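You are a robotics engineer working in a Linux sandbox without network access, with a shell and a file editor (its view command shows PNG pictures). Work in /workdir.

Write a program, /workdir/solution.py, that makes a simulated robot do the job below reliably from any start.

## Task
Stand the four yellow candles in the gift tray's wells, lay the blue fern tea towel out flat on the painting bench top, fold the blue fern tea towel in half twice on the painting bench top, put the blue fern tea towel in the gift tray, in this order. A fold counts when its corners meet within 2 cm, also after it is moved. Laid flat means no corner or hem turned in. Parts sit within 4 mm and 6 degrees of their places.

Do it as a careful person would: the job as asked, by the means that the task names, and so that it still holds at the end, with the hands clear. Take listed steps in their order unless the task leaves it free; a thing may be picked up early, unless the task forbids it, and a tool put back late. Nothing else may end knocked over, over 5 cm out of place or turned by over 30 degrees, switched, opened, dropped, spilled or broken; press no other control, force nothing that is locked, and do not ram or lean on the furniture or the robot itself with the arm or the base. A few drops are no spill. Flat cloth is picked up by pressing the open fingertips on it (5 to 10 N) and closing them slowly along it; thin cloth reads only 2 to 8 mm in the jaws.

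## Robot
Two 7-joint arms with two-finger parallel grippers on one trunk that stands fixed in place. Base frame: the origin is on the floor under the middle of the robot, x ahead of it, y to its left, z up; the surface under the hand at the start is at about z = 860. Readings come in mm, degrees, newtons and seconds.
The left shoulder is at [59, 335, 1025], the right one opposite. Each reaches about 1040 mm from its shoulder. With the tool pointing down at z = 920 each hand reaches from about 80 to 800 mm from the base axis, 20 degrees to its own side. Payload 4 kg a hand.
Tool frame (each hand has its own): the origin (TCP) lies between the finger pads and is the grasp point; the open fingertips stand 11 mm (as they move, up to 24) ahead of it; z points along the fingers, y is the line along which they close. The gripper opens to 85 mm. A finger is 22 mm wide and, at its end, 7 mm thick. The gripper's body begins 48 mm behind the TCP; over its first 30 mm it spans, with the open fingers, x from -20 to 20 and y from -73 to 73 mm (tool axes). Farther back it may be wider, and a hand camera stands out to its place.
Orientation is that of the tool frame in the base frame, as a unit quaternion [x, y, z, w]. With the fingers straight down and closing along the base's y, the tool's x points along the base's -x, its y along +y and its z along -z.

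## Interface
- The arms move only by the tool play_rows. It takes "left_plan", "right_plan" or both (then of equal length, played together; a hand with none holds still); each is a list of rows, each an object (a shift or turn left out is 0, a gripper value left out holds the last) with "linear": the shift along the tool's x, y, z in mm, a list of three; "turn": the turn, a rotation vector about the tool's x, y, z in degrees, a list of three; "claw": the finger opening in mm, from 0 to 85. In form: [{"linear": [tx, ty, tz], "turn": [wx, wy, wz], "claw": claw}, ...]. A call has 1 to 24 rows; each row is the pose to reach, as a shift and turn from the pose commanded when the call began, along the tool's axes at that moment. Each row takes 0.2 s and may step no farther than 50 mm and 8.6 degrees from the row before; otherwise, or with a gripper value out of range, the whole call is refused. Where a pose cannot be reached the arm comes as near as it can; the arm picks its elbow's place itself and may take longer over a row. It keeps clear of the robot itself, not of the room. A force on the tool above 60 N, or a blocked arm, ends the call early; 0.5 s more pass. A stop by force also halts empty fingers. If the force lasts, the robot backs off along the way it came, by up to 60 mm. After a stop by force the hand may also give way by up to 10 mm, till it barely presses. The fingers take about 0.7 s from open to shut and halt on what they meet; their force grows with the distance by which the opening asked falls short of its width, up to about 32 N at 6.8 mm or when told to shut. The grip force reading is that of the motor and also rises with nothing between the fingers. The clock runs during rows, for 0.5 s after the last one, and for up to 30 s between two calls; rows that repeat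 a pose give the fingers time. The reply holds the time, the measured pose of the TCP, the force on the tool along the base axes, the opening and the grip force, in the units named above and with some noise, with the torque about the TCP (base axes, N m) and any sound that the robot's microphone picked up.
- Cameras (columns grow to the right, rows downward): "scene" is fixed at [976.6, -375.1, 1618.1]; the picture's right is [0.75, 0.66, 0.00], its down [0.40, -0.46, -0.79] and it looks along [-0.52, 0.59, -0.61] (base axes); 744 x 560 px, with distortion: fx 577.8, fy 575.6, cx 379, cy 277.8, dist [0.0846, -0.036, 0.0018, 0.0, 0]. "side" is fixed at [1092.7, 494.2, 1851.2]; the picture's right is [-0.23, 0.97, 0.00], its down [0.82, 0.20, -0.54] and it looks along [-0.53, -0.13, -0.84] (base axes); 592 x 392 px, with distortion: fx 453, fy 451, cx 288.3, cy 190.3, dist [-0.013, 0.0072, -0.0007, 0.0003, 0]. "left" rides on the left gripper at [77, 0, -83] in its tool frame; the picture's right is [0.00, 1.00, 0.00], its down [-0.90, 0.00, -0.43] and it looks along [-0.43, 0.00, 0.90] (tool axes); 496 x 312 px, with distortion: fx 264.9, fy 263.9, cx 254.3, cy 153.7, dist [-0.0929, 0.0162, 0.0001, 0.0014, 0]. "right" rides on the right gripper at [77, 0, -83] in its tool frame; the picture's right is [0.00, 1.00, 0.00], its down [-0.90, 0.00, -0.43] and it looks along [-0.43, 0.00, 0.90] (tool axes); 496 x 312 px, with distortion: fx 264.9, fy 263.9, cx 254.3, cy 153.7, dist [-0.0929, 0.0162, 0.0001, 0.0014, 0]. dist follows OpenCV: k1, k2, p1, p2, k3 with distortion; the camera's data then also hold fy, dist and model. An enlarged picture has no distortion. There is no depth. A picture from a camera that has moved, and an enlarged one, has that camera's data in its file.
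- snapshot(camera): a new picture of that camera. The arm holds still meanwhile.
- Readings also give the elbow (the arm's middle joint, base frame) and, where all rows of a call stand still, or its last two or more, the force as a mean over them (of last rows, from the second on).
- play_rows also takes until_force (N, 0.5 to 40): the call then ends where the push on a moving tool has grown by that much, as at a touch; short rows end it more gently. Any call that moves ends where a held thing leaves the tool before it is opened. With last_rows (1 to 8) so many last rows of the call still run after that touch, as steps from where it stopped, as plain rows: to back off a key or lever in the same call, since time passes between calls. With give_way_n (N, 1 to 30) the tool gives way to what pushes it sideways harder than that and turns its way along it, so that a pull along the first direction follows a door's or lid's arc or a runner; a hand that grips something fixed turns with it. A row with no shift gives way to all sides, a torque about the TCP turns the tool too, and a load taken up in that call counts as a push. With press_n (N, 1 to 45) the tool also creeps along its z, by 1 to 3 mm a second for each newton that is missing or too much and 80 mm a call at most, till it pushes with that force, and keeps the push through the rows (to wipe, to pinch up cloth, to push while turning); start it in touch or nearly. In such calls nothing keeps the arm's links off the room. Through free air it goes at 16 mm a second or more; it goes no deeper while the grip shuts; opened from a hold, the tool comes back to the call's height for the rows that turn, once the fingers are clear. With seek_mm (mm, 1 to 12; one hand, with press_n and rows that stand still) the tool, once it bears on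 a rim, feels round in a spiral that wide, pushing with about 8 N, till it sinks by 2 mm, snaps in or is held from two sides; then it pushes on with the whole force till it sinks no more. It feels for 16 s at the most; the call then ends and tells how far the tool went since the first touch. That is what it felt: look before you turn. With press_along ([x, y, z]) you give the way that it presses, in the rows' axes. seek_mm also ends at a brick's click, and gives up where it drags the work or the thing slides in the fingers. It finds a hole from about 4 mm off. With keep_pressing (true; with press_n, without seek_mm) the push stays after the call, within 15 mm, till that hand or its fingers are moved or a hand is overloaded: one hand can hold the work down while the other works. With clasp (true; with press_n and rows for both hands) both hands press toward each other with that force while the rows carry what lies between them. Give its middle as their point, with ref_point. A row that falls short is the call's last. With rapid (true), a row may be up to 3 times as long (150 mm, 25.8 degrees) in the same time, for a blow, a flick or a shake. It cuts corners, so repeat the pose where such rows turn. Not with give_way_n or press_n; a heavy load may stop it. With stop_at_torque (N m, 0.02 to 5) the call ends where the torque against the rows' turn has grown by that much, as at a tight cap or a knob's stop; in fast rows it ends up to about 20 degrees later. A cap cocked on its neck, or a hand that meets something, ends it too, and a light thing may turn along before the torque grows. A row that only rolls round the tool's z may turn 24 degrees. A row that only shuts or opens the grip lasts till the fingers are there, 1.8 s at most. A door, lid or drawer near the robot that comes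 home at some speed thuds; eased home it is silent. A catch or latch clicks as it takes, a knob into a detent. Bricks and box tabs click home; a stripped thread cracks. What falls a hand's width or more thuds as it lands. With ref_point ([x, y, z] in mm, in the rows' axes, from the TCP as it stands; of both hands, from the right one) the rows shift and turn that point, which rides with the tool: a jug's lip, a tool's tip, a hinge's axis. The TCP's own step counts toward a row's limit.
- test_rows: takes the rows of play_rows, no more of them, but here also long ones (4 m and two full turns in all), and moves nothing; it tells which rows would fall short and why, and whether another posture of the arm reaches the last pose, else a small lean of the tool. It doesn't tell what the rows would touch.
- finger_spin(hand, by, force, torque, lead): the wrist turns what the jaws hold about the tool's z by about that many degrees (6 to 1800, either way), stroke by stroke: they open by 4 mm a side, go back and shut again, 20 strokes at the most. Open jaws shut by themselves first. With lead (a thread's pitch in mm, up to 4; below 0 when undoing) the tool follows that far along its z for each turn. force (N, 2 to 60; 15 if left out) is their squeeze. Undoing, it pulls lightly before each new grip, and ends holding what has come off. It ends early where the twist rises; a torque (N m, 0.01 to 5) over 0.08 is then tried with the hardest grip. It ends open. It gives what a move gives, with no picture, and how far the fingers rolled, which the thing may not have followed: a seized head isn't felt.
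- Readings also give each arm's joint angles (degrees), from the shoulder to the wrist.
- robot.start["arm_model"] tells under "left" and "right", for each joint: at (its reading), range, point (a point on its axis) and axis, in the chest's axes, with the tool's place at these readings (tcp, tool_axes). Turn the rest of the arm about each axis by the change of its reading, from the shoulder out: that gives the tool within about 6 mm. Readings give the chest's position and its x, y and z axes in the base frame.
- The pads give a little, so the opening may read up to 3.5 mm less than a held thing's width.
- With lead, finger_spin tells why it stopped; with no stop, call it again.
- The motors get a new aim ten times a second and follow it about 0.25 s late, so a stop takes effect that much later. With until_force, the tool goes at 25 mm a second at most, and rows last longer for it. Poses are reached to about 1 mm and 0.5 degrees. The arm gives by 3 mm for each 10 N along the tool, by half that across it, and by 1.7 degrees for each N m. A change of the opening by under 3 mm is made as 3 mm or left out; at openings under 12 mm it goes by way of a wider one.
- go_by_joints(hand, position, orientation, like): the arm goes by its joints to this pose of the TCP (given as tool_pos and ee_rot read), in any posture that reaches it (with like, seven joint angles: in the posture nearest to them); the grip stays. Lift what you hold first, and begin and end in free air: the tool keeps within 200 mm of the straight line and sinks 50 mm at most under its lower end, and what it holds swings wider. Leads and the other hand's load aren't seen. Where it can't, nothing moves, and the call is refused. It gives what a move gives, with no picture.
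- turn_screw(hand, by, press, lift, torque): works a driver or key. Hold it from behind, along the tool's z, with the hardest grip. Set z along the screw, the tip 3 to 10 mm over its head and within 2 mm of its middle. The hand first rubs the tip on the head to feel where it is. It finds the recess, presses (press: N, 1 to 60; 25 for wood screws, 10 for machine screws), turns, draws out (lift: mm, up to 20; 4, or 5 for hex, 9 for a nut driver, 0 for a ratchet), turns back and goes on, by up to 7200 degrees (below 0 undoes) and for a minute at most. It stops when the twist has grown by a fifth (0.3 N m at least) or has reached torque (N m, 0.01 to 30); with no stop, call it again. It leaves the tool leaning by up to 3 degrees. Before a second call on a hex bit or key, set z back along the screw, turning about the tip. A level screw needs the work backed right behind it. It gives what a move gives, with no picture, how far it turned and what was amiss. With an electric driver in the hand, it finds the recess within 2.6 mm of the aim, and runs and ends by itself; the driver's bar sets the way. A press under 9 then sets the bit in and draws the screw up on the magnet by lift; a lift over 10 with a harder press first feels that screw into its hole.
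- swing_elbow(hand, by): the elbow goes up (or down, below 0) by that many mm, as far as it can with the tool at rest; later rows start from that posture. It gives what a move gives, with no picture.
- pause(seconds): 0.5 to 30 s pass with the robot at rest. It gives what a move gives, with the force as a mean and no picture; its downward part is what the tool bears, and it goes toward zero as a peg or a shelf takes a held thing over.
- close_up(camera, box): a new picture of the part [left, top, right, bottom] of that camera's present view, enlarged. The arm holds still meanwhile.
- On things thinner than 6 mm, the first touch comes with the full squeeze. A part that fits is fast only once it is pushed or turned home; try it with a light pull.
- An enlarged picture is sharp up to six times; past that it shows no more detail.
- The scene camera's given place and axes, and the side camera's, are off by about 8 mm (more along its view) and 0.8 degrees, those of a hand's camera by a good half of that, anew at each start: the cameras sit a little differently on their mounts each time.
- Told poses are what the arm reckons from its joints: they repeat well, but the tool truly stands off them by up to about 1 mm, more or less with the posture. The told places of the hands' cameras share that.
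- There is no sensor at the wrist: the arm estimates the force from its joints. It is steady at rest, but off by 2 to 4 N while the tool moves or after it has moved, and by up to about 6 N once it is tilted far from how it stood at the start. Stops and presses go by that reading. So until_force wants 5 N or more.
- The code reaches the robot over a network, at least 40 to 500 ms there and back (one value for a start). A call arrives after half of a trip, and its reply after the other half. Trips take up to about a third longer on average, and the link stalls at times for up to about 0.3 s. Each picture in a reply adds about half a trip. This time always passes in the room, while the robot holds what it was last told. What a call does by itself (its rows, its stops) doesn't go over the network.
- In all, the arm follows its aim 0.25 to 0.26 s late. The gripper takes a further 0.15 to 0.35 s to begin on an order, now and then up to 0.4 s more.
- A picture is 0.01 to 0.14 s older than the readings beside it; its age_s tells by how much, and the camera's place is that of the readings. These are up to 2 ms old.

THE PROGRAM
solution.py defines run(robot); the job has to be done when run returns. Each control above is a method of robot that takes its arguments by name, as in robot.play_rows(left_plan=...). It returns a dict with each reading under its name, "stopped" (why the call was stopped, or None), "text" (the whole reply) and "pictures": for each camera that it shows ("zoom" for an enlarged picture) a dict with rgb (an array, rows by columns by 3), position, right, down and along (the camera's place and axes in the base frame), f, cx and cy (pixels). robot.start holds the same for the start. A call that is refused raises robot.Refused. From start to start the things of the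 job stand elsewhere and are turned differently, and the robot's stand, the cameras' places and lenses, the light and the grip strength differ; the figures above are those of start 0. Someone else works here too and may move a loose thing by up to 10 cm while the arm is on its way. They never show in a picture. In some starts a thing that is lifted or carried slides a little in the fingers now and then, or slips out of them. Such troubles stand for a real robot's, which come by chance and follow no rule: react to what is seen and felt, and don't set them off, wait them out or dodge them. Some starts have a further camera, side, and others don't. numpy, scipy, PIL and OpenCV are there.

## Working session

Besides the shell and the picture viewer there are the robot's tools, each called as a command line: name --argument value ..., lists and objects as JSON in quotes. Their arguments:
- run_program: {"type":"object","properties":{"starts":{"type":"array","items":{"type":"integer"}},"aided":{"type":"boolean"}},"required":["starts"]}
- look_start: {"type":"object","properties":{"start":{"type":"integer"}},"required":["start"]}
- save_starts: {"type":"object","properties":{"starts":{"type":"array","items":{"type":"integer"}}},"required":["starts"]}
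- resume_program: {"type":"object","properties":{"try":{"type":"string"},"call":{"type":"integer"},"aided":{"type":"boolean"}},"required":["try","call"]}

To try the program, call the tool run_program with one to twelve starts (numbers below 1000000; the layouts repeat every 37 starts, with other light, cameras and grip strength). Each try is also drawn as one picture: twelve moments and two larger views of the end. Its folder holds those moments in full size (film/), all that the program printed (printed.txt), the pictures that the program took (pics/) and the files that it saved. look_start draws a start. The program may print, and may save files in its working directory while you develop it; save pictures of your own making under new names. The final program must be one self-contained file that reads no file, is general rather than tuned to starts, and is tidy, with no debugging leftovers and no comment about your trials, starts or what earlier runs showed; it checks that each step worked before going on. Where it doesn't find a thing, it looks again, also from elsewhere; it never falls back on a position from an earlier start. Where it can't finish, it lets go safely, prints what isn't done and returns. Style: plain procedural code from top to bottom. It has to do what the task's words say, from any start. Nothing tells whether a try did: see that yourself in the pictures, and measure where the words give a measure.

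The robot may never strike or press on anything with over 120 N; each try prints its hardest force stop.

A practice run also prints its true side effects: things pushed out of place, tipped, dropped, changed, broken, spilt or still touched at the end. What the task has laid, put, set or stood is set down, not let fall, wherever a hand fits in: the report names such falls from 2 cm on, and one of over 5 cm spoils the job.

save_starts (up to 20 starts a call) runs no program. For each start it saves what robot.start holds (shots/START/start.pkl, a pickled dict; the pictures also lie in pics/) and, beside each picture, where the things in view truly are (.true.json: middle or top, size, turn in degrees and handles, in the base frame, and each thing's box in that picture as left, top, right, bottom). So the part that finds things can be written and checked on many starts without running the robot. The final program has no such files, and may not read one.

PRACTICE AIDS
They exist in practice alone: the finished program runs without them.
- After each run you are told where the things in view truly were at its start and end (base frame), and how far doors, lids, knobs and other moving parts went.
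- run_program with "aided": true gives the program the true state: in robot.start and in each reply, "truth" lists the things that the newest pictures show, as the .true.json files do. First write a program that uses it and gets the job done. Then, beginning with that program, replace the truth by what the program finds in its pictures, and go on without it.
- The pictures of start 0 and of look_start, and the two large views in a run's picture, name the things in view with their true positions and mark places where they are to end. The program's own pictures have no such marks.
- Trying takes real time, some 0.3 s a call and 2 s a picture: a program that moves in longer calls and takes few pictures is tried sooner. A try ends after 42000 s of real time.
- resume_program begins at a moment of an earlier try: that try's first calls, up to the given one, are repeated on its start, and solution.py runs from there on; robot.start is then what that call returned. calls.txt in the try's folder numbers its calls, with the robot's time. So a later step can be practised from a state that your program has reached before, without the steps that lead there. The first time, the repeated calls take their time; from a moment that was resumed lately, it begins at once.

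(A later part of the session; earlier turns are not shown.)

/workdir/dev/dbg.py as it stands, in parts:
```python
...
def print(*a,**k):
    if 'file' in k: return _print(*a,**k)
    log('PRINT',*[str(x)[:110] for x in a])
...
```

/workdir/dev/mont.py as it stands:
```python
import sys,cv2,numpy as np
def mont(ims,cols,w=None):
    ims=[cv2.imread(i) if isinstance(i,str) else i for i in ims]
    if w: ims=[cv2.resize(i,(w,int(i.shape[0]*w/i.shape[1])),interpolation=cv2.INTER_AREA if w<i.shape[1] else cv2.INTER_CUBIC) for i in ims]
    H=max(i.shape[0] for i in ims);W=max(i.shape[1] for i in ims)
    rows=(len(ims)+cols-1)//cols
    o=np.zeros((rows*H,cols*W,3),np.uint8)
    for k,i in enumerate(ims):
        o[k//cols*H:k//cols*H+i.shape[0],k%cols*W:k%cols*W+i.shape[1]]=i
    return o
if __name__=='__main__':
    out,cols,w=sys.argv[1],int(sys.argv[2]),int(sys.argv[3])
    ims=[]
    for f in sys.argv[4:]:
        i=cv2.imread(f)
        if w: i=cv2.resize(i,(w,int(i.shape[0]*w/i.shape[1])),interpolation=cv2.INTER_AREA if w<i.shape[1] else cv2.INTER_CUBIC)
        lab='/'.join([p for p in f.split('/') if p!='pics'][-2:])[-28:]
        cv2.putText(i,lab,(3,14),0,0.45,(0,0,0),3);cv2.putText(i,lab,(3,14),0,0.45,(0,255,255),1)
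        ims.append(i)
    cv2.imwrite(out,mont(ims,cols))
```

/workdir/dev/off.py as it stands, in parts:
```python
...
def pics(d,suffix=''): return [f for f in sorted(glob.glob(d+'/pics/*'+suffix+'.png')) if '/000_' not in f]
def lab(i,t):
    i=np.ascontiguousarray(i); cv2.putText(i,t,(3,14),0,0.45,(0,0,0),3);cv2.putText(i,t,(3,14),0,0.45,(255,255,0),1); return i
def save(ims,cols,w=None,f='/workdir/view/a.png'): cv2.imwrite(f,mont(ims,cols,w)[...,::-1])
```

```bash
cd /workdir; for f in dev/build.sh dev/dbg.py dev/e10.py dev/e11.py dev/xlib.py dev/queue.txt dev/x5.py dev/ed.py dev/smoke.py dev/lg.sh dev/fv.py; do echo "=== $f"; cat $f; done
```

```text
=== dev/build.sh
cd /workdir; cat src/[a-y]*.py dev/dbg.py dev/$1.py > solution.py; python3 -c "import solution"
=== dev/dbg.py

import time
STARTS={(356, 410, 1201): 0, (373, -49, 1204): 1, (342, 158, 1208): 2, (390, 449, 1128): 3, (408, 476, 1140): 4, (344, 150, 1204): 5, (417, 194, 1164): 6, (414, 199, 1158): 7, (416, 196, 1108): 8, (385, 252, 1168): 9, (361, 105, 1165): 10, (271, 609, 1189): 11, (386, 250, 1155): 12, (432, 157, 1141): 13, (356, 292, 1175): 14, (325, 435, 1208): 15, (370, 70, 1182): 16, (391, 242, 1142): 17, (401, 226, 1145): 18, (357, 118, 1157): 19, (376, 264, 1151): 20, (352, 296, 1201): 21, (433, 154, 1114): 22, (387, 247, 1187): 23, (296, 589, 1198): 24, (367, 82, 1176): 25, (342, 422, 1199): 26, (335, 546, 1154): 27, (354, 128, 1196): 28, (332, 177, 1213): 29, (454, 432, 1127): 30, (411, 486, 1161): 31, (444, 313, 1112): 32, (366, 279, 1212): 33, (420, 187, 1160): 34, (334, 174, 1194): 35, (309, 214, 1210): 36}
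T0=time.time()
def which(robot):
    p=np.array(robot.start['left_tool_pos'])
    return STARTS[min(STARTS,key=lambda k:np.linalg.norm(p-k))]
def log(*a):
    with open('log.txt','a') as f: print('[%.1f/%.0f]'%(state['reading']['t'],time.time()-T0),*a,file=f)
def brief(tag,hs=HANDS):
    log(tag,*["| %s %s F%s gap %.1f gf %.1f"%(h[0],pose_of(h)[0].round(1).tolist(),reading(h,'force').tolist(),reading(h,'finger_gap'),reading(h,'grasp_force')) for h in hs])
_keep=keep
def keep(r):
    if r.get('truth'):
        for t in r['truth']:
            if 'votive' not in t['name']: state.setdefault('truth',{})[t['name']+('_top' if 'top' in t else '')]=t
        state['truth_all']=r['truth']
    r=_keep(r)
    if r.get('stopped') and 'as was asked' not in r['stopped']: log('STOP',r['stopped'][:90])
    return r
def snap(robot,c): return keep(robot.snapshot(camera=c))['pictures'][c]
def tw(): return state['truth']['blue fern tea towel']
def tcorners(robot,cam='scene'):
    if cam: snap(robot,cam)
    t=tw(); log('corners',np.array(t['own_corners'],int).tolist(),'open',t['lies_open'],'top',t['top_z']); return np.array(t['own_corners'])
def zoom(robot,P,cam='side',half=50):
    p=robot.start['pictures'][cam]
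    d=np.array(P,float)-p['position']; z=d@p['along']; u=p['f']*(d@p['right'])/z+p['cx']; v=p['f']*(d@p['down'])/z+p['cy']
    H,W=p['rgb'].shape[:2]; hv=half*H/W
    u=np.clip(u,half,W-half);v=np.clip(v,hv,H-hv)
    return keep(robot.close_up(camera=cam,box=[int(u-half),int(v-hv),int(u+half),int(v+hv)]))['pictures']['zoom']
def fmt(x):
    if isinstance(x,np.ndarray): return str(np.round(x,2 if np.abs(x).max(initial=0)<=1.01 else 1).tolist()) if x.size<=16 else '<%s>'%(x.shape,)
    if isinstance(x,(float,np.floating)): return '%.2f'%x
    if isinstance(x,dict): return '{'+','.join('%s:%s'%(k,fmt(v)) for k,v in x.items())+'}' if 'rgb' not in x else 'view'
    if isinstance(x,(list,tuple)): return '('+','.join(fmt(v) for v in x[:8])+')'
    if callable(x) or hasattr(x,'play_rows'): return ''
    return str(x)
def trace(*names,args=False,hands=False):
    for n in names:
        def mk(n,f):
            def w(*a,**k):
                r=f(*a,**k)
                log(n,*([fmt(list(a)),fmt(k)] if args else []),'->',fmt(r))
                if hands:
                    hs=[h for h in HANDS if any(isinstance(x,(str,list,tuple,dict)) and (h==x if isinstance(x,str) else any(isinstance(y,str) and y==h for y in x)) for x in a)]
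                    brief('   ',hs)
                return r
            return w
        globals()[n]=mk(n,globals()[n])
_move=move
def move(robot,paths,*a,**k):
    try: return _move(robot,paths,*a,**k)
    except Setback as e:
        if 'fell' in str(e): log('SHORT',fmt(paths)); brief('  '); log(state['reading']['text'][:400].replace('\n',' '))
        raise
_print=print
def print(*a,**k):
    if 'file' in k: return _print(*a,**k)
    log('PRINT',*[str(x)[:110] for x in a])
def tcandles(tag='true'):
    log(tag,[(c['centre'],c['tilt']) for c in state.get('truth_all',[]) if 'votive' in c['name']])
=== dev/e10.py
trace('striped_end','mounting_error','outline_box','corner_near','well_folded','find_candle','scoop_place')
def gs(tag,hs): log(tag,*['%s z%.0f gap %.1f gf %.0f F%s'%(h[0],pose_of(h)[0][2]-860,reading(h,'finger_gap'),reading(h,'grasp_force'),reading(h,'force').round().astype(int).tolist()) for h in hs])
_pinch=pinch
def pinch(robot,holds,*a):
    log('pinch',fmt({h:v[:2] for h,v in holds.items()}))
    try: _pinch(robot,holds,*a)
    finally: gs('  shut',holds)
_look=look_at_towel
def look_at_towel(robot,hand,near,*a,**k):
    t=_look(robot,hand,near,*a,**k)
    log('SEE area %.3f'%t['open'],hand,fmt(state['error'][hand]),'level',t['level']); q=tcorners(robot,None)
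    if t['open']<.3 and t['level']>863: log('  spread %.0f'%max(np.linalg.norm(a-b) for a,b in combinations(q,2)))
    elif t['level']>862.5: log('  pairs %.0f %.0f'%(np.linalg.norm(q[0]-q[1]),np.linalg.norm(q[2]-q[3])))
    return t
_tc=towel_corners
def towel_corners(t):
    r=_tc(t); log('  seen',[(c['place'].round().astype(int).tolist(),round(c['score'],2)) for c in r if c['score']>.45]); return r
def mark(*names):
    for n in names:
        def mk(n,f):
            def w(*a,**k): log('DO',n); return f(*a,**k)
            return w
        globals()[n]=mk(n,globals()[n])
mark('smooth','lay','drag','fold_lengthwise','fold_across','slide_to_edge','scoop','put_in_tray','stand_up','put_in_well')
_mv=move
def move(robot,paths,*a,**k):
    r=_mv(robot,paths,*a,**k)
    if 'until_force' in k and len(paths)==2: gs('  taut %s W %.0f'%(r,pose_of('left')[0][1]-pose_of('right')[0][1]),HANDS)
    if k.get('within')==60. and len(list(paths.values())[0])==3: log('  lifted')
    if k.get('speed')==50.: gs('  under',paths)
    return r
_ut=untwist
def untwist(robot,hand):
    j=reading(hand,'joint angles'); _ut(robot,hand)
    if abs(j[0])>120 or abs(j[2])>60: log('untwist',hand,fmt(j),fmt(reading(hand,'joint angles')))
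_fr=find_room
def find_room(robot):
    tcandles(); _fr(robot); log('room',fmt(state['place']))
_fw=find_wells
def find_wells(v,n,*a):
    r=_fw(v,n,*a)
    if a==(200.,): log('  wells',None if r is None else fmt(r[0].mean(0)-state['wells'].mean(0)))
    return r
_sc=scoop
def scoop(robot,hand,p):
    y=_sc(robot,hand,p); gs('  hanging',[hand]); return y
LOOKS=13
_spc=spread_corners
def spread_corners(*a):
    r=_spc(*a); state['n']=state.get('n',0)+1
    if r is None and state['n']>=LOOKS: raise GiveUp('enough')
    return r

_run=run
def run(robot):
    import traceback
    try: _run(robot)
    except Exception: log('CRASH',traceback.format_exc()[-700:]); _print('CRASH')
_pit=put_in_tray
def put_in_tray(robot,hand,yaw):
    snapshot(robot,hand); return _pit(robot,hand,yaw)
_lf=lay_flat
def lay_flat(robot,slides):
    if state['reading']['t']>state.get('limit',1e9): raise GiveUp('late')
    return _lf(robot,slides)
=== dev/e11.py
exec(open('/workdir/dev/e10.py').read())
# only the candles that lie in the towel's way
state['limit']=330
_lc=loose_candles
def loose_candles(view,free):
    m,_,across=tray_axes(); r=[s for s in _lc(view,free) if (m-s)@across>140]
    if not r: raise StopIteration
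    return r
_stc=stand_candles
def stand_candles(robot):
    try: _stc(robot)
    except StopIteration: pass
=== dev/xlib.py
import fcntl,os
def pop():
    with open('/workdir/dev/queue.txt','r+') as f:
        fcntl.flock(f,fcntl.LOCK_EX); L=f.read().strip().split('\n'); f.seek(0); f.truncate(); f.write('\n'.join(L[1:])+'\n')
    return L[0]
def gs(tag,hs): log(tag,*['%s z%.1f F%.0f gap %.1f gf %.0f'%(h[0],pose_of(h)[0][2]-860,reading(h,'force')[2],reading(h,'finger_gap'),reading(h,'grasp_force')) for h in hs])
def resume(robot):
    keep(robot.start)
    robot.start.setdefault('pictures',{})
    for c in ('left','right','scene'): robot.start['pictures'][c]=snap(robot,c)
    learn_lenses(robot); state['edge']=tb()[0]-440; state['finger row']={h:190 for h in HANDS}
    X,Y=tb()[:2]; state['missed']=[]; state['tray side']=np.array([0,1.,0]); state['tray hand']='left'; state['towel hand']='right'
    state['wells']=np.array([[X-295+k*58.5,Y+27,RACK] for k in (-1.5,-.5,.5,1.5)])
    tray=Y+27; apart=np.clip(tray,347,627); state['place']=np.array([state['edge']+160,tray-apart]); state['room']={1.:min(apart-200,330),-1.:-280.}
def tb(): return state['truth']['painting bench top_top']['top']
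def Q(robot,tag=None):
    snap(robot,'scene'); q=np.array(tw()['own_corners'],float)
    if tag: log(tag,q.astype(int).tolist(),'top',tw()['top_z'],'spread %.0f'%max(np.linalg.norm(a-b) for a,b in combinations(q,2)))
    return q
def up(robot,hs,z): move(robot,{h:to(at(pose_of(h)[0],860+z)) for h in hs},speed=150.)
def run(robot):
    line=pop(); resume(robot); log('EXP',line)
    try: exec(line,globals(),{'robot':robot})
    except (Setback,GiveUp) as e: print(e)
=== dev/queue.txt

=== dev/x5.py
exec(open('/workdir/dev/xlib.py').read())
def see(robot,tag,tips):
    Q(robot,tag)
    for h in HANDS: close_up(robot,h,at(tips[h]+[5,15*SIDE[h]],870),48.)
def rel(robot,*strokes):
    tips={h:pose_of(h)[0][:2] for h in HANDS}; w=np.array([1.,0.])
    grip(robot,HANDS,50.)
    move(robot,{h:to(at(tips[h],BENCH+38)) for h in HANDS})
    grip(robot,HANDS,0.)
    for k,paths in enumerate(strokes):
        move(robot,{h:[to(at(tips[h]+a*w+[0,SIDE[h]*5*k],BENCH+z)) for a,z in ((p[0][0],34),*p)] for h,p in zip(HANDS,paths)},speed=70.)
        if k==len(strokes)-1: keep(robot.play_rows(**{h+'_plan':[{}]*5 for h in HANDS},press_n=8.))
        up(robot,HANDS,38); see(robot,'stroked',tips)
A=((-30,11),(5,11),(18,8)); B=((-32,7),(-12,8),(0,16),(12,16),(24,8)); C=((-8,9),(14,8),(26,5))
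=== dev/ed.py
A,B,C,D,E,F=['/workdir/src/'+n+'.py' for n in ('a_motion','b_camera','c_see','d_candles','e_cloth','f_towel')]
def sub(f,a,b):
    s=open(f).read(); assert s.count(a)==1,(f,s.count(a),a[:60]); open(f,'w').write(s.replace(a,b))
def cut(f,start,end,new):
    s=open(f).read(); i=s.index(start); j=s.index(end,i) if end else len(s); open(f,'w').write(s[:i]+new+s[j:])
=== dev/smoke.py
# replays recorded towel maps through pack_towel with a perfect arm, to catch slips in the code
exec(open('/workdir/dev/k7.py').read().split("if __name__=='__main__':\n  for d")[0])
import pickle
class Done(Exception): pass
class Mock:
    class Refused(Exception): pass
    def __init__(s,start,pic): s.start=start; s.r={k:v for k,v in start.items() if k!='pictures'}; s.r['stopped']=None; s.pic=pic; s.rows=0; s.minz=1e9
    def play_rows(s,**k):
        s.r=dict(s.r)
        for h in HANDS:
            P=k.get(h+'_plan')
            if not P: continue
            assert 1<=len(P)<=24; json.dumps(P); s.rows+=len(P)
            p0=np.array(s.r[h+'_tool_pos']); R0=Rotation.from_quat(s.r[h+'_ee_rot']); lp,lr=np.zeros(3),Rotation.identity()
            for row in P:
                p=np.array(row.get('linear',[0,0,0.])); r=Rotation.from_rotvec(np.radians(row.get('turn',[0,0,0.]))); d=(lr.inv()*r).as_rotvec()
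                if np.linalg.norm(p-lp)>50 or np.degrees(np.linalg.norm(d))>(24 if np.abs(d[:2]).max()<1e-3 else 8.6): print('  REFUSED'); raise s.Refused('step')
                lp,lr=p,r
                if 'claw' in row: s.r[h+'_finger_gap']=max(row['claw'],2.5)
            s.r[h+'_tool_pos']=(p0+R0.apply(lp)).tolist(); s.r[h+'_ee_rot']=(R0*lr).as_quat().tolist()
        return s.r
    def snapshot(s,camera): return dict(s.r,pictures={camera:s.pic})
    def go_by_joints(s,**k): json.dumps(k); return s.r
    def pause(s,**k): return s.r
for d in sys.argv[1:]:
    n=d.split('start')[-1]; st=pickle.load(open('/workdir/shots/%d/start.pkl'%(int(n)%37),'rb'))
    L=open(d+'/log.txt').read(); pl=np.array(ast.literal_eval(re.search(r'room (\[.*\])',L).group(1)))
    T=json.load(open(glob.glob('/workdir/shots/%d/**/*scene.true.json'%(int(n)%37),recursive=True)[0])); T=T if isinstance(T,list) else T.get('things',T)
    X,Y,_=[t for t in T if 'bench top' in t['name'] and 'top' in t][0]['top']
    rb=Mock(st,st['pictures']['left']); state.clear(); keep(st); learn_lenses(rb); unwind_wrists(rb)
    apart=np.clip(Y+27,355,627)
    state.update({'edge':pl[0]-160,'place':pl,'tried':[],'tray side':np.array([0,1.,0]),'room':{1.:min(apart-200,330),-1.:-280.},'towel hand':'right','tray hand':'left' if Y>0 else 'right',
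      'finger row':{h:190 for h in HANDS},'wells':np.array([[X-295+k*58.5,Y+27,RACK] for k in (-1.5,-.5,.5,1.5)]),'towel':np.array([[X-300,Y-600,870.]])})
    Z=zooms(d)
    def look_at_towel(robot,hand,near,distance=470.,level=BENCH+2):
        if not Z: raise Done
        come_to(robot,hand,viewpoint(hand,at(near,level),distance),near,150.)
        f,k=Z.pop(0); t=tmap(f,k); t['middle']=t['points'][t['cloth']].mean(0); return t
    check_unmoved=lambda *a:None
    look_at_tray=lambda *a,**k:(None,np.zeros(4,bool))
    try: pack_towel(rb); print(n,'end',rb.rows)
    except Done: print(n,'ran out',rb.rows)
    except GiveUp as e: print(n,e)
=== dev/lg.sh
#!/bin/sh
# compact log view: lg.sh run_dir [pattern]
grep -vE "${2:-^$}" $1/log.txt | sed -E 's/^\[([0-9]+)\.[0-9]\/[0-9]+\]/\1/; s/\.0([],) ])/\1/g; s/, /,/g' | cut -c1-${3:-170}
=== dev/fv.py
# fv.py level run... : raw zoom pictures of the strips (863), packets (865) or trays (878)
exec(open('/workdir/dev/seq.py').read().split("if __name__")[0])
ims=[]; n=int(os.environ.get('K',1)); W=int(os.environ.get('W',400))
for d in sys.argv[2:]:
    Z=zooms(d); z=[(f,k) for i,(f,k) in enumerate(Z) if k.get('level',862)==float(sys.argv[1]) and Z[i-1][1]['level']!=k['level']][:n]
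    for f,k in z:
        im=cv2.imread(f)[...,::-1]; im=cv2.resize(im,(W,int(W*.63)),interpolation=cv2.INTER_AREA)
        if sys.argv[1]=='863': im=im[int(W*.08):int(W*.55)]
        ims.append(lab(im,'%s t%s %s'%(d[-7:],k['t'],k['note'])))
        print(d[-7:],k['t'],str(k['Q']).replace(' ',''))
save(ims,int(os.environ.get('N',4)))
```

```bash
cd /workdir; ls runs | tail -30; ls runs/037_start13; cat dev/seq.py dev/k7.py dev/off.py; nproc; free -g
```

```text
030_start25
031_start25
032_start0
033_start25
034_start27
035_start27
036_start0
036_start1
036_start15
036_start21
036_start24
036_start3
036_start31
036_start32
036_start34
036_start4
036_start5
036_start7
037_start1
037_start11
037_start13
037_start17
037_start21
037_start24
037_start27
037_start3
037_start31
037_start32
037_start34
037_start5
calls.txt
film
film.png
log.txt
pics
printed.txt
solution.py
# seq.py run_dir... : plan views of every towel look with true corners (digits) and next pinch points
exec(open('/workdir/dev/off.py').read())
import re,ast
def looks(d):
    L=open(d+'/log.txt').read().split('\n'); out=[]
    for l in L:
        if ' SEE ' in l:
            out.append({'t':l[1:l.index('.')],'pinch':[],'note':''})
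            if '[' in l[8:]: out[-1]['err']=np.array(ast.literal_eval(l[l.index('[',8):l.rindex(']')+1])); out[-1]['level']=float(l.split()[-1])
        elif out and ' corners ' in l and 'Q' not in out[-1]:
            out[-1]['Q']=ast.literal_eval(l[l.index('[[' ):l.index(']]')+2]); out[-1]['open']=l.split('open ')[1].split()[0]
        elif out and ' pinch ' in l:
            out[-1]['pinch']+=[(h,float(x),float(y),float(a)) for h,x,y,a in re.findall(r'(left|right):\(\[([-\d.]+), ([-\d.]+)\],([-\d.]+)',l)]
        elif out and 'PRINT' in l: out[-1]['note']+=' !'+l.split('again:')[-1][4:20]
        elif out and ' DO ' in l: out[-1]['note']+=' '+l.split()[-1][:6]
        elif out and 'lifted' in l: out[-1]['note']+='^'
        elif out and (' spread ' in l or ' pairs ' in l): out[-1]['note']+=' ('+l.split(None,2)[2]+')'
    return out
def zooms(d):
    ks=looks(d); return list(zip(pics(d,'_zoom')[-len(ks):],ks)) if ks else []
def plan(f,k,half=(200,260),step=1.7,err=np.zeros(6)):
    v=lens(loadpic(f),k.get('err',err)); H,W=v['rgb'].shape[:2]
    c=on_plane(v,[[W/2,H/2]],BENCH)[0]; P=grid(c,half,k.get('level',862),step)
    im=np.ascontiguousarray(sample(v,v['rgb'],P)[::-1,::-1]); H,W=im.shape[:2]
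    px=lambda p:(int(W-1-(p[1]-P[0,0,1])/step),int(H-1-(p[0]-P[0,0,0])/step))
    for i,q in enumerate(k.get('Q',[])): cv2.putText(im,str(i),tuple(np.add(px(q),(-4,4)).tolist()),0,0.4,(255,60,60),1)
    for h,x,y,a in k['pinch']:
        p=np.array([x,y]); cv2.line(im,px(p-20*along(a+90)),px(p+20*along(a+90)),(0,255,0) if h=='left' else (255,0,255),2)
    cv2.putText(im,k['note'],(1,H-4),0,0.42,(0,0,0),3);cv2.putText(im,k['note'],(1,H-4),0,0.42,(255,255,255),1)
    return lab(im,'%s t%s %s'%(f.split('/')[-3][9:],k['t'],k.get('open')))
if __name__=='__main__':
    rows=[]; n=int(os.environ.get('N',9)); step=float(os.environ.get('STEPMM',3))
    for d in sys.argv[1:]:
        d,_,sl=d.partition('@')
        rows+=[plan(f,k,step=step,half=(175,250)) for f,k in eval('zooms(d)[%s]'%(sl or ':'))]
    save(rows,n)
exec(open('/workdir/dev/seq.py').read().split("if __name__")[0])
def tmap(f,k):
    v=lens(loadpic(f),k['err']); H,W=v['rgb'].shape[:2]; c=on_plane(v,[[W/2,H/2]],BENCH)[0][:2]
    return towel_map(v,c,(200,260),k['level'])
if __name__=='__main__':
  for d in sys.argv[1:]:
    for f,k in zooms(d):
        if k['level']<862.5: continue
        t=tmap(f,k); q=np.array(k['Q'])[:,:2]; strip=k['level']==863; c=t['points'][t['cloth']].mean(0)
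        way=np.array([0,1.]) if strip else q.mean(0)-c
        m,ax,sz=outline_box(t,way)
        es=[striped_end(t,m+s*sz[0]/2*ax[0],s*ax[0]) for s in ((1,-1) if strip else (1,))]
        print(d[-7:],k['t'],k['note'][:22].ljust(22),sz.round(),'%.2f'%(t['open']*95000/sz.prod()),['b%.1f s%.0f h%.1f a%.0f'%(e['bend'],e['span'],e['hem'],(wrap(heading(e['out'])-heading(ax[0]))+90)%180-90) for e in es])
import sys; sys.path.insert(0,"/workdir/dev")
import glob,json,sys,os,numpy as np,cv2
src=''.join(open(f).read() for f in sorted(glob.glob('/workdir/src/[a-y]*.py')))
exec(compile(src,'src','exec'),globals())
def loadpic(path):
    p=json.load(open(path.replace('.png','.json')))
    p['rgb']=cv2.imread(path)[...,::-1].copy(); return p
from mont import mont
def pics(d,suffix=''): return [f for f in sorted(glob.glob(d+'/pics/*'+suffix+'.png')) if '/000_' not in f]
def lab(i,t):
    i=np.ascontiguousarray(i); cv2.putText(i,t,(3,14),0,0.45,(0,0,0),3);cv2.putText(i,t,(3,14),0,0.45,(255,255,0),1); return i
def save(ims,cols,w=None,f='/workdir/view/a.png'): cv2.imwrite(f,mont(ims,cols,w)[...,::-1])
2
               total        used        free      shared  buff/cache   available
Mem:               3           0           3           0           0           3
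Swap:              0           0           0
```

```bash
cd /workdir; for s in 13 17 34 5 11 24 27 21; do echo "== $s"; grep -n -A8 "DO fold_lengthwise" runs/037_start$s/log.txt | head -9 | cut -c1-200;  grep -B3 "DO fold_lengthwise" runs/037_start$s/log.txt | head -3 | cut -c1-200; done; ls runs/037_start13/pics | tail -40; grep taut runs/037_start*/log.txt | cut -c1-90 | head -30
```

```text
== 13
36:[198.2/1020] DO fold_lengthwise
37-[198.2/1020] pinch {left:([490.7, 58.7],83.01),right:([450.7, -267.2],-96.99)}
38-[210.8/1118]   shut l z1 gap 3.6 gf 8 F[-1, 2, 9] r z1 gap 4.8 gf 5 F[1, 0, 10]
39-[214.1/1167]   seen [([602, 57], 0.77)]
40-[214.1/1167] corner_near -> [601.6, 56.8]
41-[214.1/1174]   seen [([577, -307], 1.0)]
42-[214.1/1174] corner_near -> [576.7, -306.8]
43-[231.1/1288] SEE area 0.490 right [-1.5, 1.8, -3.4, -0.4, 0.1, 0.0] level 863.0
44-[231.1/1288] corners [[616, -307, 871], [558, -310, 867], [565, 63, 871], [607, 56, 871]] open 0.5 top 879.0
[198.2/1019] SEE area 0.987 right [-1.5, 1.8, -3.4, -0.4, 0.1, 0.0] level 862.0
[198.2/1019] corners [[687, -317, 870], [435, -288, 861], [480, 84, 861], [714, 49, 878]] open 0.99 top 878.0
[198.2/1020]   seen [([434, -287], 1.0), ([479, 82], 1.0), ([686, -319], 1.0), ([718, 51], 1.0)]
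== 17
28:[179.9/826] DO fold_lengthwise
29-[179.9/826] pinch {left:([407.6, 150.7],89.34),right:([403.8, -174.2],-90.66)}
30-[196.3/928]   shut l z1 gap 3.5 gf 8 F[1, 0, 10] r z2 gap 6.1 gf 16 F[2, 0, 10]
31-[199.9/993]   seen [([524, 177], 1.0)]
32-[199.9/993] corner_near -> [524.3, 177.0]
33-[199.9/1011]   seen [([514, -191], 0.97)]
34-[199.9/1011] corner_near -> [513.9, -191.3]
35-[220.1/1171] SEE area 0.473 right [-2.6, -2.3, 1.3, 0.6, 0.1, 0.1] level 863.0
36-[220.1/1171] corners [[520, -186, 881], [555, -198, 868], [561, 175, 861], [504, 179, 864]] open 0.48 top 881.0
[179.9/825] SEE area 1.008 right [-2.6, -2.3, 1.3, 0.6, 0.1, 0.1] level 862.0
[179.9/825] corners [[386, -196, 862], [641, -194, 870], [646, 180, 861], [395, 176, 861]] open 0.99 top 873.0
[179.9/826]   seen [([390, -196], 1.0), ([394, 173], 1.0), ([646, -197], 1.0), ([646, 180], 1.0)]
== 34
32:[161.0/564] DO fold_lengthwise
33-[161.0/564] pinch {left:([448.3, 59.4],97.29),right:([489.5, -263.0],-82.71)}
34-[171.1/603]   shut l z0 gap 2.4 gf 23 F[-2, 1, 10] r z1 gap 2.4 gf 23 F[-1, -1, 10]
35-[174.9/645]   seen [([581, 109], 1.0)]
36-[174.9/645] corner_near -> [581.4, 108.8]
37-[174.9/655]   seen [([606, -258], 0.8)]
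38-[174.9/655] corner_near -> [606.0, -257.7]
39-[190.6/795] SEE area 0.482 right [-4.1, 0.3, -2.3, 0.2, -0.1, -0.0] level 863.0
40-[190.6/795] corners [[592, -256, 882], [596, -245, 861], [622, 103, 861], [561, 110, 865]] open 0.49 top 882.0
[161.0/563] SEE area 0.991 right [-4.1, 0.3, -2.3, 0.2, -0.1, -0.0] level 862.0
[161.0/563] corners [[481, -289, 861], [712, -236, 861], [676, 121, 861], [430, 79, 861]] open 0.99 top 868.0
[161.0/564]   seen [([432, 79], 1.0), ([478, -287], 1.0), ([677, 120], 1.0), ([716, -253], 0.89)]
== 5
33:[206.2/814] DO fold_lengthwise
34-[206.2/814] pinch {left:([503.1, 82.0],89.92),right:([502.6, -247.9],-90.08)}
35-[215.9/857]   shut l z1 gap 2.4 gf 39 F[1, 2, 10] r z2 gap 2.4 gf 39 F[0, 0, 10]
36-[219.1/902]   seen [([628, 106], 1.0)]
37-[219.1/902] corner_near -> [627.9, 105.5]
38-[219.1/909]   seen [([626, -265], 0.98)]
39-[219.1/909] corner_near -> [626.5, -264.6]
40-[235.7/1033] SEE area 0.505 right [-4.3, 3.1, -0.9, -0.4, 0.6, -0.5] level 863.0
41-[235.7/1033] corners [[625, -260, 874], [624, -265, 867], [628, 109, 868], [626, 109, 872]] open 0.52 top 876.0
[206.2/813] SEE area 0.998 right [-4.3, 3.1, -0.9, -0.4, 0.6, -0.5] level 862.0
[206.2/813] corners [[490, -266, 862], [741, -265, 870], [744, 107, 870], [490, 108, 862]] open 0.98 top 874.0
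[206.2/814]   seen [([489, -270], 1.0), ([489, 104], 1.0), ([744, 107], 1.0), ([744, -271], 0.98)]
== 11
30:[188.7/691] DO fold_lengthwise
31-[188.7/691] pinch {left:([406.2, 142.4],89.44),right:([403.0, -184.7],-90.56)}
32-[203.2/783]   shut l z1 gap 2.4 gf 10 F[1, -1, 9] r z1 gap 2.9 gf 7 F[-1, 0, 10]
33-[206.8/826]   seen [([534, 151], 1.0)]
34-[206.8/826] corner_near -> [533.6, 151.1]
35-[206.8/838]   seen [([526, -219], 1.0)]
36-[206.8/838] corner_near -> [525.8, -218.9]
37-[225.2/993] SEE area 0.505 right [4.4, 4.6, -8.1, -0.5, -0.3, 0.1] level 863.0
38-[225.2/993] corners [[542, -225, 866], [539, -220, 869], [524, 150, 868], [525, 151, 867]] open 0.51 top 871.0
[188.7/690] SEE area 1.009 right [4.4, 4.6, -8.1, -0.5, -0.3, 0.1] level 862.0
[188.7/690] corners [[640, -219, 871], [394, -208, 864], [394, 165, 861], [646, 156, 871]] open 0.99 top 872.0
[188.7/691]   seen [([389, -207], 1.0), ([392, 165], 1.0), ([640, -221], 1.0), ([647, 159], 1.0)]
== 24
43:[245.7/1292] DO fold_lengthwise
44-[245.7/1292] pinch {left:([459.4, 97.7],88.28),right:([449.5, -232.8],-91.72)}
45-[260.2/1387]   shut l z1 gap 6.3 gf 6 F[0, -1, 10] r z1 gap 2.2 gf 24 F[1, 4, 9]
46-[263.5/1448]   seen [([586, 118], 1.0)]
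47-[263.5/1448] corner_near -> [586.2, 117.6]
48-[263.5/1464]   seen [([578, -258], 1.0)]
49-[263.5/1464] corner_near -> [578.4, -258.2]
50-[282.7/1595] SEE area 0.495 right [1.4, 0.4, 1.8, -0.1, 0.6, -0.1] level 863.0
51-[282.7/1595] corners [[578, -258, 866], [577, -255, 873], [584, 118, 870], [585, 117, 865]] open 0.51 top 877.0
[245.7/1291] SEE area 0.997 right [1.4, 0.4, 1.8, -0.1, 0.6, -0.1] level 862.0
[245.7/1291] corners [[690, -260, 870], [437, -253, 864], [448, 120, 869], [699, 113, 867]] open 1.0 top 874.0
[245.7/1292]   seen [([435, -254], 1.0), ([446, 120], 1.0), ([689, -263], 1.0), ([699, 112], 1.0)]
== 27
28:[153.4/726] DO fold_lengthwise
29-[153.4/726] pinch {left:([502.6, -18.6],89.97),right:([502.4, -346.4],-90.03)}
30-[163.3/787]   shut l z1 gap 2.8 gf 30 F[1, 1, 10] r z1 gap 2.0 gf 30 F[-2, 1, 10]
31-[166.4/828]   seen [([618, 9], 1.0)]
32-[166.4/828] corner_near -> [617.6, 8.5]
33-[166.4/836]   seen [([629, -363], 0.97)]
34-[166.4/836] corner_near -> [628.9, -362.9]
35-[184.8/982] SEE area 0.508 right [-2.1, -5.6, 10.2, -0.1, 0.3, 0.3] level 863.0
36-[184.8/982] corners [[655, -347, 869], [628, -364, 864], [622, 11, 864], [626, 0, 877]] open 0.51 top 879.0
[153.4/725] SEE area 1.013 right [-2.1, -5.6, 10.2, -0.1, 0.3, 0.3] level 862.0
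[153.4/725] corners [[488, -368, 861], [741, -368, 871], [742, 8, 872], [488, 5, 861]] open 1.0 top 873.0
[153.4/726]   seen [([488, -368], 1.0), ([489, 3], 1.0), ([743, -374], 1.0), ([746, 10], 0.98)]
== 21
42:[257.6/1460] DO fold_lengthwise
43-[257.6/1460] pinch {left:([414.6, 174.9],88.12),right:([403.9, -152.3],-91.88)}
44-[269.5/1511]   shut l z1 gap 2.3 gf 41 F[-1, -1, 11] r z2 gap 1.7 gf 40 F[1, 0, 10]
45-[273.7/1581]   seen [([540, 194], 0.94)]
46-[273.7/1581] corner_near -> [539.7, 194.1]
47-[273.7/1596]   seen [([549, -170], 1.0)]
48-[273.7/1596] corner_near -> [549.4, -170.5]
49-[293.6/1726] SEE area 0.505 right [6.1, 3.4, -2.8, -0.9, -0.4, -0.1] level 863.0
50-[293.6/1726] corners [[539, 197, 877], [540, 198, 864], [547, -172, 864], [525, -168, 873]] open 0.52 top 877.0
[257.6/1459] SEE area 0.999 right [6.1, 3.4, -2.8, -0.9, -0.4, -0.1] level 862.0
[257.6/1459] corners [[401, 199, 861], [655, 183, 865], [640, -186, 869], [388, -172, 865]] open 0.99 top 873.0
[257.6/1460]   seen [([389, -174], 1.0), ([401, 197], 1.0), ([643, -188], 1.0), ([655, 184], 1.0)]
105_zoom.json
105_zoom.png
108_right.json
108_right.png
113_left.json
113_left.png
114_right.json
114_right.png
123_right.json
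123_right.png
124_zoom.json
124_zoom.png
126_right.json
126_right.png
141_right.json
141_right.png
142_zoom.json
142_zoom.png
145_left.json
145_left.png
154_right.json
154_right.png
156_right.json
156_right.png
157_zoom.json
157_zoom.png
161_left.json
161_left.png
169_right.json
169_right.png
170_zoom.json
170_zoom.png
178_left.json
178_left.png
191_right.json
191_right.png
193_right.json
193_right.png
194_zoom.json
194_zoom.png
runs/037_start1/log.txt:[150.6/460]   taut True W 340 l z266 gap 2.3 gf 24 F[2, -5, 3] r z
runs/037_start1/log.txt:[195.7/696]   taut True W 338 l z264 gap 3.3 gf 24 F[0, -2, 1] r z
runs/037_start11/log.txt:[122.9/347]   taut True W 323 l z265 gap 2.4 gf 40 F[-2, -3, 1] r
runs/037_start11/log.txt:[165.9/550]   taut True W 339 l z267 gap 2.4 gf 39 F[-1, -4, 0] r
runs/037_start13/log.txt:[93.9/342]   taut True W 327 l z265 gap 3.9 gf 9 F[0, 0, 0] r z26
runs/037_start13/log.txt:[134.5/561]   taut True W 290 l z264 gap 4.5 gf 38 F[-1, 0, 0] r 
runs/037_start13/log.txt:[174.2/848]   taut True W 342 l z268 gap 2.7 gf 7 F[-1, -1, 0] r 
runs/037_start17/log.txt:[110.7/384]   taut True W 354 l z268 gap 4.0 gf 30 F[-1, -4, -1] 
runs/037_start17/log.txt:[155.8/643]   taut True W 291 l z265 gap 10.4 gf 28 F[0, -2, -1] 
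runs/037_start17/log.txt:[513.3/3400]   taut True W 316 l z266 gap 4.5 gf 30 F[0, -2, 0] r
runs/037_start17/log.txt:[569.3/3935]   taut False W 430 l z270 gap 2.4 gf 30 F[0, -1, -1]
runs/037_start21/log.txt:[144.5/565]   taut True W 302 l z268 gap 2.6 gf 41 F[-2, -4, 2] r
runs/037_start21/log.txt:[188.2/863]   taut True W 340 l z266 gap 2.6 gf 41 F[-4, -3, 2] r
runs/037_start21/log.txt:[232.3/1247]   taut True W 334 l z267 gap 2.6 gf 40 F[0, -3, 1] r
runs/037_start24/log.txt:[100.6/327]   taut True W 266 l z264 gap 3.0 gf 24 F[-2, -2, -1] 
runs/037_start24/log.txt:[146.1/575]   taut True W 319 l z265 gap 2.2 gf 24 F[-2, -3, 0] r
runs/037_start24/log.txt:[184.7/842]   taut True W 322 l z266 gap 2.2 gf 24 F[-1, -2, 0] r
runs/037_start24/log.txt:[223.5/1144]   taut True W 332 l z266 gap 3.0 gf 7 F[-1, -2, 0] r
runs/037_start27/log.txt:[90.1/374]   taut True W 308 l z265 gap 2.4 gf 30 F[0, -1, 1] r z
runs/037_start27/log.txt:[130.3/583]   taut True W 338 l z263 gap 2.8 gf 13 F[-1, -3, 0] r
runs/037_start3/log.txt:[282.9/1331]   taut True W 271 l z264 gap 2.9 gf 10 F[-2, -1, 3] r
runs/037_start31/log.txt:[275.8/1274]   taut True W 359 l z268 gap 3.1 gf 20 F[0, -4, 0] r
runs/037_start31/log.txt:[318.2/1653]   taut True W 329 l z267 gap 2.8 gf 3 F[-2, -2, 0] r
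runs/037_start31/log.txt:[365.4/2008]   taut False W 428 l z269 gap 3.1 gf 21 F[-1, -3, 0]
runs/037_start31/log.txt:[406.7/2281]   taut True W 341 l z268 gap 3.1 gf 21 F[-1, -1, 0] 
runs/037_start31/log.txt:[445.1/2480]   taut True W 341 l z267 gap 2.5 gf 20 F[-1, -2, 0] 
runs/037_start32/log.txt:[90.4/339]   taut True W 281 l z265 gap 5.9 gf 22 F[1, -4, -1] r 
runs/037_start32/log.txt:[214.1/1211]   taut True W 360 l z266 gap 3.3 gf 28 F[0, -2, -1] 
runs/037_start32/log.txt:[253.2/1557]   taut True W 308 l z266 gap 3.3 gf 28 F[0, -3, -1] 
runs/037_start32/log.txt:[292.9/1881]   taut True W 337 l z266 gap 3.0 gf 5 F[2, -4, 0] r 
```

```bash
cd /workdir; cat > dev/k8.py <<'E'
exec(open('/workdir/dev/off.py').read())
ims=[]
for d in sys.argv[1:]:
    fs=pics(d); 
    for i,f in enumerate(fs[:-1]):
        a,b=os.path.basename(f),os.path.basename(fs[i+1])
        if a.endswith('left.png') and b.endswith('right.png') and int(b[:3])==int(a[:3])+1 and int(a[:3])>40:
            ims+=[lab(cv2.imread(x)[...,::-1],d[-7:]+' '+os.path.basename(x)) for x in (f,fs[i+1])]; print(d,a); break
save(ims,4,400)
E
python3 dev/k8.py runs/037_start{13,17,34,5,11,24,27,21}
```

```text
runs/037_start13 113_left.png
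runs/037_start17 099_left.png
runs/037_start34 102_left.png
runs/037_start5 125_left.png
runs/037_start11 108_left.png
runs/037_start24 130_left.png
runs/037_start27 094_left.png
runs/037_start21 125_left.png
```

View /workdir/view/a.png

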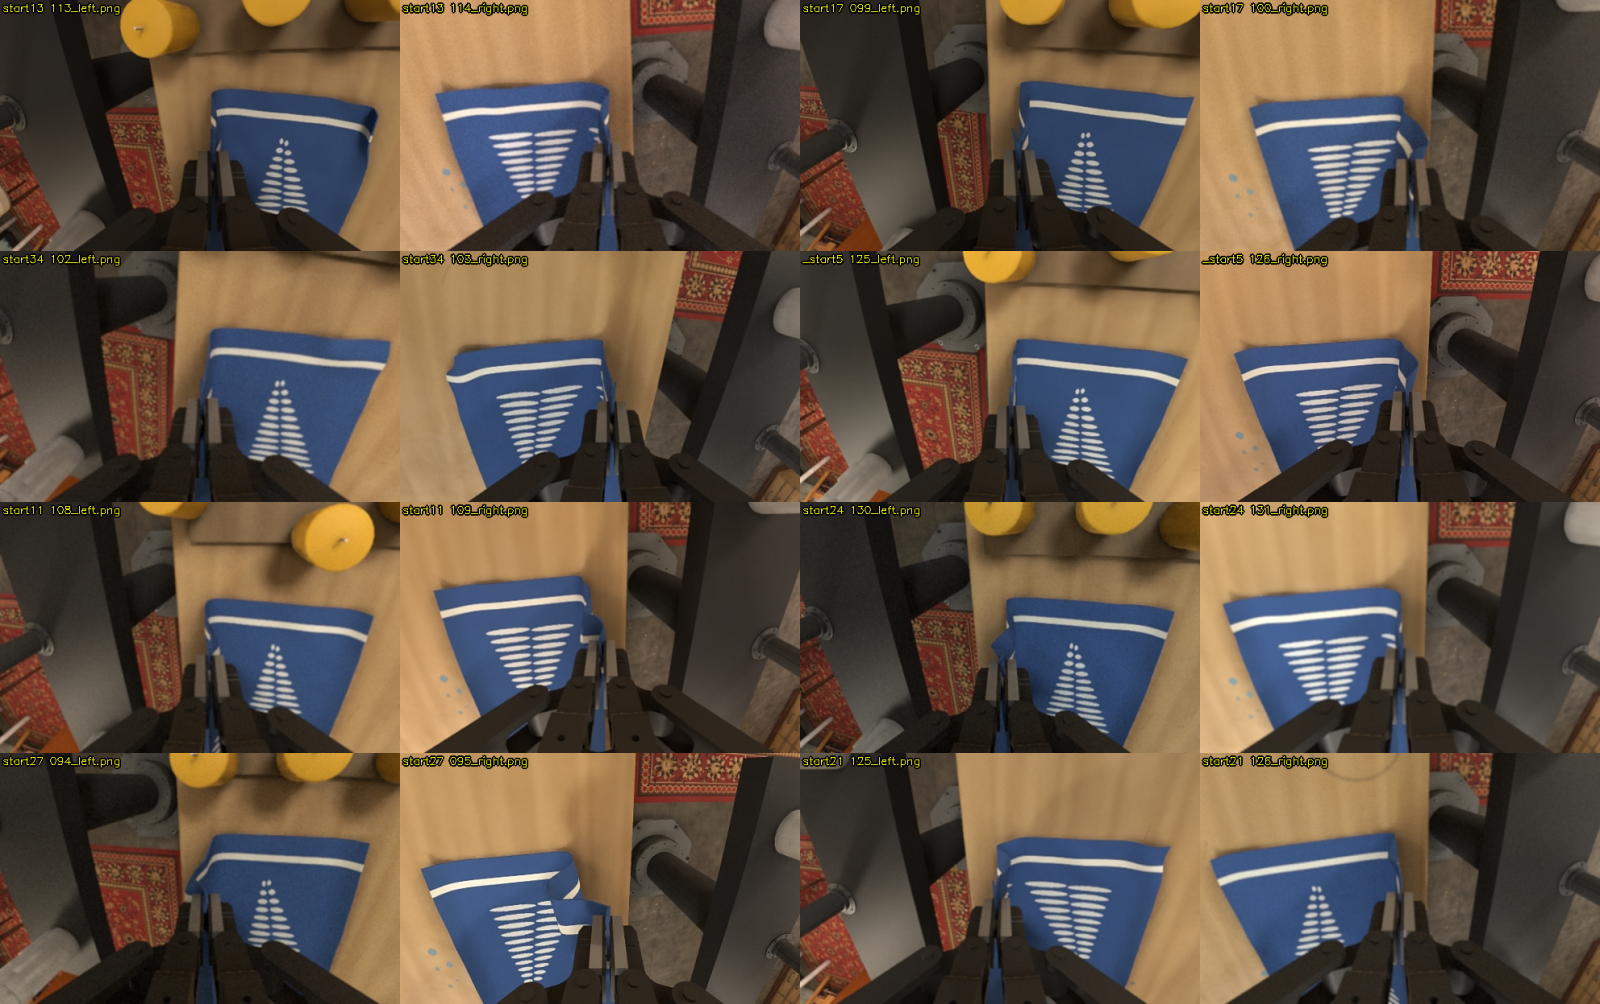

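```bash
cd /workdir; sed -n '92,112p' runs/037_start34/calls.txt | cut -c1-150; echo; sed -n '90,104p' runs/037_start17/calls.txt | cut -c1-150; echo; sed -n '104,116p' runs/037_start13/calls.txt | cut -c1-150; ls runs/037_start{13,17,34}/pics/000*png; python3 - <<'E'
import json
for s in (13,17,34):
  for c in ('scene','side'):
    try:
        j=json.load(open('/workdir/runs/037_start%d/pics/000_%s.json'%(s,c))); print(s,c,j['position'],j['along'],j['f'])
    except Exception as e: pass
E
```

```text
92 196.2 s snapshot
93 197.8 s play_rows
94 200.1 s play_rows
95 200.9 s play_rows
96 206.0 s play_rows
97 207.2 s play_rows
98 209.3 s play_rows
99 210.9 s play_rows
100 211.8 s play_rows
101 214.7 s play_rows
102 216.3 s play_rows
103 217.7 s play_rows
104 220.3 s play_rows
105 220.5 s snapshot
106 220.7 s close_up
107 222.4 s play_rows
108 222.6 s snapshot
109 222.8 s close_up
110 227.0 s play_rows
111 228.5 s play_rows
112 233.1 s play_rows

90 237.2 s play_rows
91 242.0 s play_rows
92 243.6 s play_rows
93 245.7 s play_rows
94 247.7 s play_rows
95 248.8 s play_rows
96 252.8 s play_rows
97 254.7 s play_rows
98 256.4 s play_rows
99 261.1 s play_rows
100 265.7 s play_rows
101 266.2 s snapshot
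102 266.9 s close_up
103 271.8 s play_rows
104 277.3 s play_rows

104 245.9 s play_rows
105 247.6 s play_rows
106 248.4 s play_rows
107 251.2 s play_rows
108 252.9 s play_rows
109 254.1 s play_rows
110 256.7 s play_rows
111 256.9 s snapshot
112 257.1 s close_up
113 261.5 s play_rows
114 266.9 s play_rows
115 267.0 s snapshot
116 268.6 s play_rows
runs/037_start13/pics/000_left.png
runs/037_start13/pics/000_right.png
runs/037_start13/pics/000_scene.png
runs/037_start13/pics/000_side.png
runs/037_start17/pics/000_left.png
runs/037_start17/pics/000_right.png
runs/037_start17/pics/000_scene.png
runs/037_start17/pics/000_side.png
runs/037_start34/pics/000_left.png
runs/037_start34/pics/000_right.png
runs/037_start34/pics/000_scene.png
runs/037_start34/pics/000_side.png
13 scene [892.9, 711.1, 1514.3] [-0.4253, -0.6823, -0.5947] 526.0
13 side [1067.8, -685.1, 1514.2] [-0.5446, 0.5778, -0.6079] 429.7
17 scene [1030.2, -897.1, 1834.0] [-0.4042, 0.6419, -0.6516] 746.7
17 side [704.6, 967.2, 1973.9] [-0.1891, -0.6436, -0.7416] 489.6
34 scene [682.9, 643.2, 1756.4] [-0.2006, -0.5698, -0.7969] 460.4
34 side [680.9, -1104.9, 1771.2] [-0.1308, 0.7792, -0.6129] 530.1
```

```bash
cd /workdir; head -3 runs/037_start34/calls.txt; awk '$2>158 && $2<192' runs/037_start34/calls.txt; echo; awk '$2>178 && $2<222' runs/037_start17/calls.txt; echo;  awk '$2>196 && $2<232' runs/037_start13/calls.txt
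```

```text
1 3.3 s play_rows
2 6.3 s play_rows
3 6.4 s snapshot
71 161.0 s play_rows
72 161.2 s snapshot
73 161.4 s close_up
74 166.1 s play_rows
75 166.3 s snapshot
76 167.8 s play_rows
77 171.1 s play_rows
78 174.9 s play_rows
79 175.1 s snapshot
80 175.8 s snapshot
81 178.2 s play_rows
82 179.6 s play_rows
83 181.7 s play_rows
84 183.3 s play_rows
85 184.6 s play_rows
86 187.6 s play_rows
87 190.6 s play_rows
88 190.8 s snapshot
89 191.1 s close_up

66 179.9 s play_rows
67 180.4 s snapshot
68 181.1 s close_up
69 186.5 s play_rows
70 187.0 s snapshot
71 189.8 s play_rows
72 196.3 s play_rows
73 199.9 s play_rows
74 200.3 s snapshot
75 201.3 s snapshot
76 204.1 s play_rows
77 205.8 s play_rows
78 208.3 s play_rows
79 210.3 s play_rows
80 212.0 s play_rows
81 215.8 s play_rows
82 220.1 s play_rows
83 220.6 s snapshot
84 221.3 s close_up

78 198.2 s play_rows
79 198.4 s snapshot
80 198.6 s close_up
81 202.9 s play_rows
82 203.0 s snapshot
83 204.6 s play_rows
84 210.8 s play_rows
85 214.1 s play_rows
86 214.2 s snapshot
87 214.8 s snapshot
88 217.2 s play_rows
89 218.6 s play_rows
90 220.6 s play_rows
91 222.3 s play_rows
92 223.5 s play_rows
93 227.1 s play_rows
94 231.1 s play_rows
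95 231.2 s snapshot
96 231.5 s close_up
```

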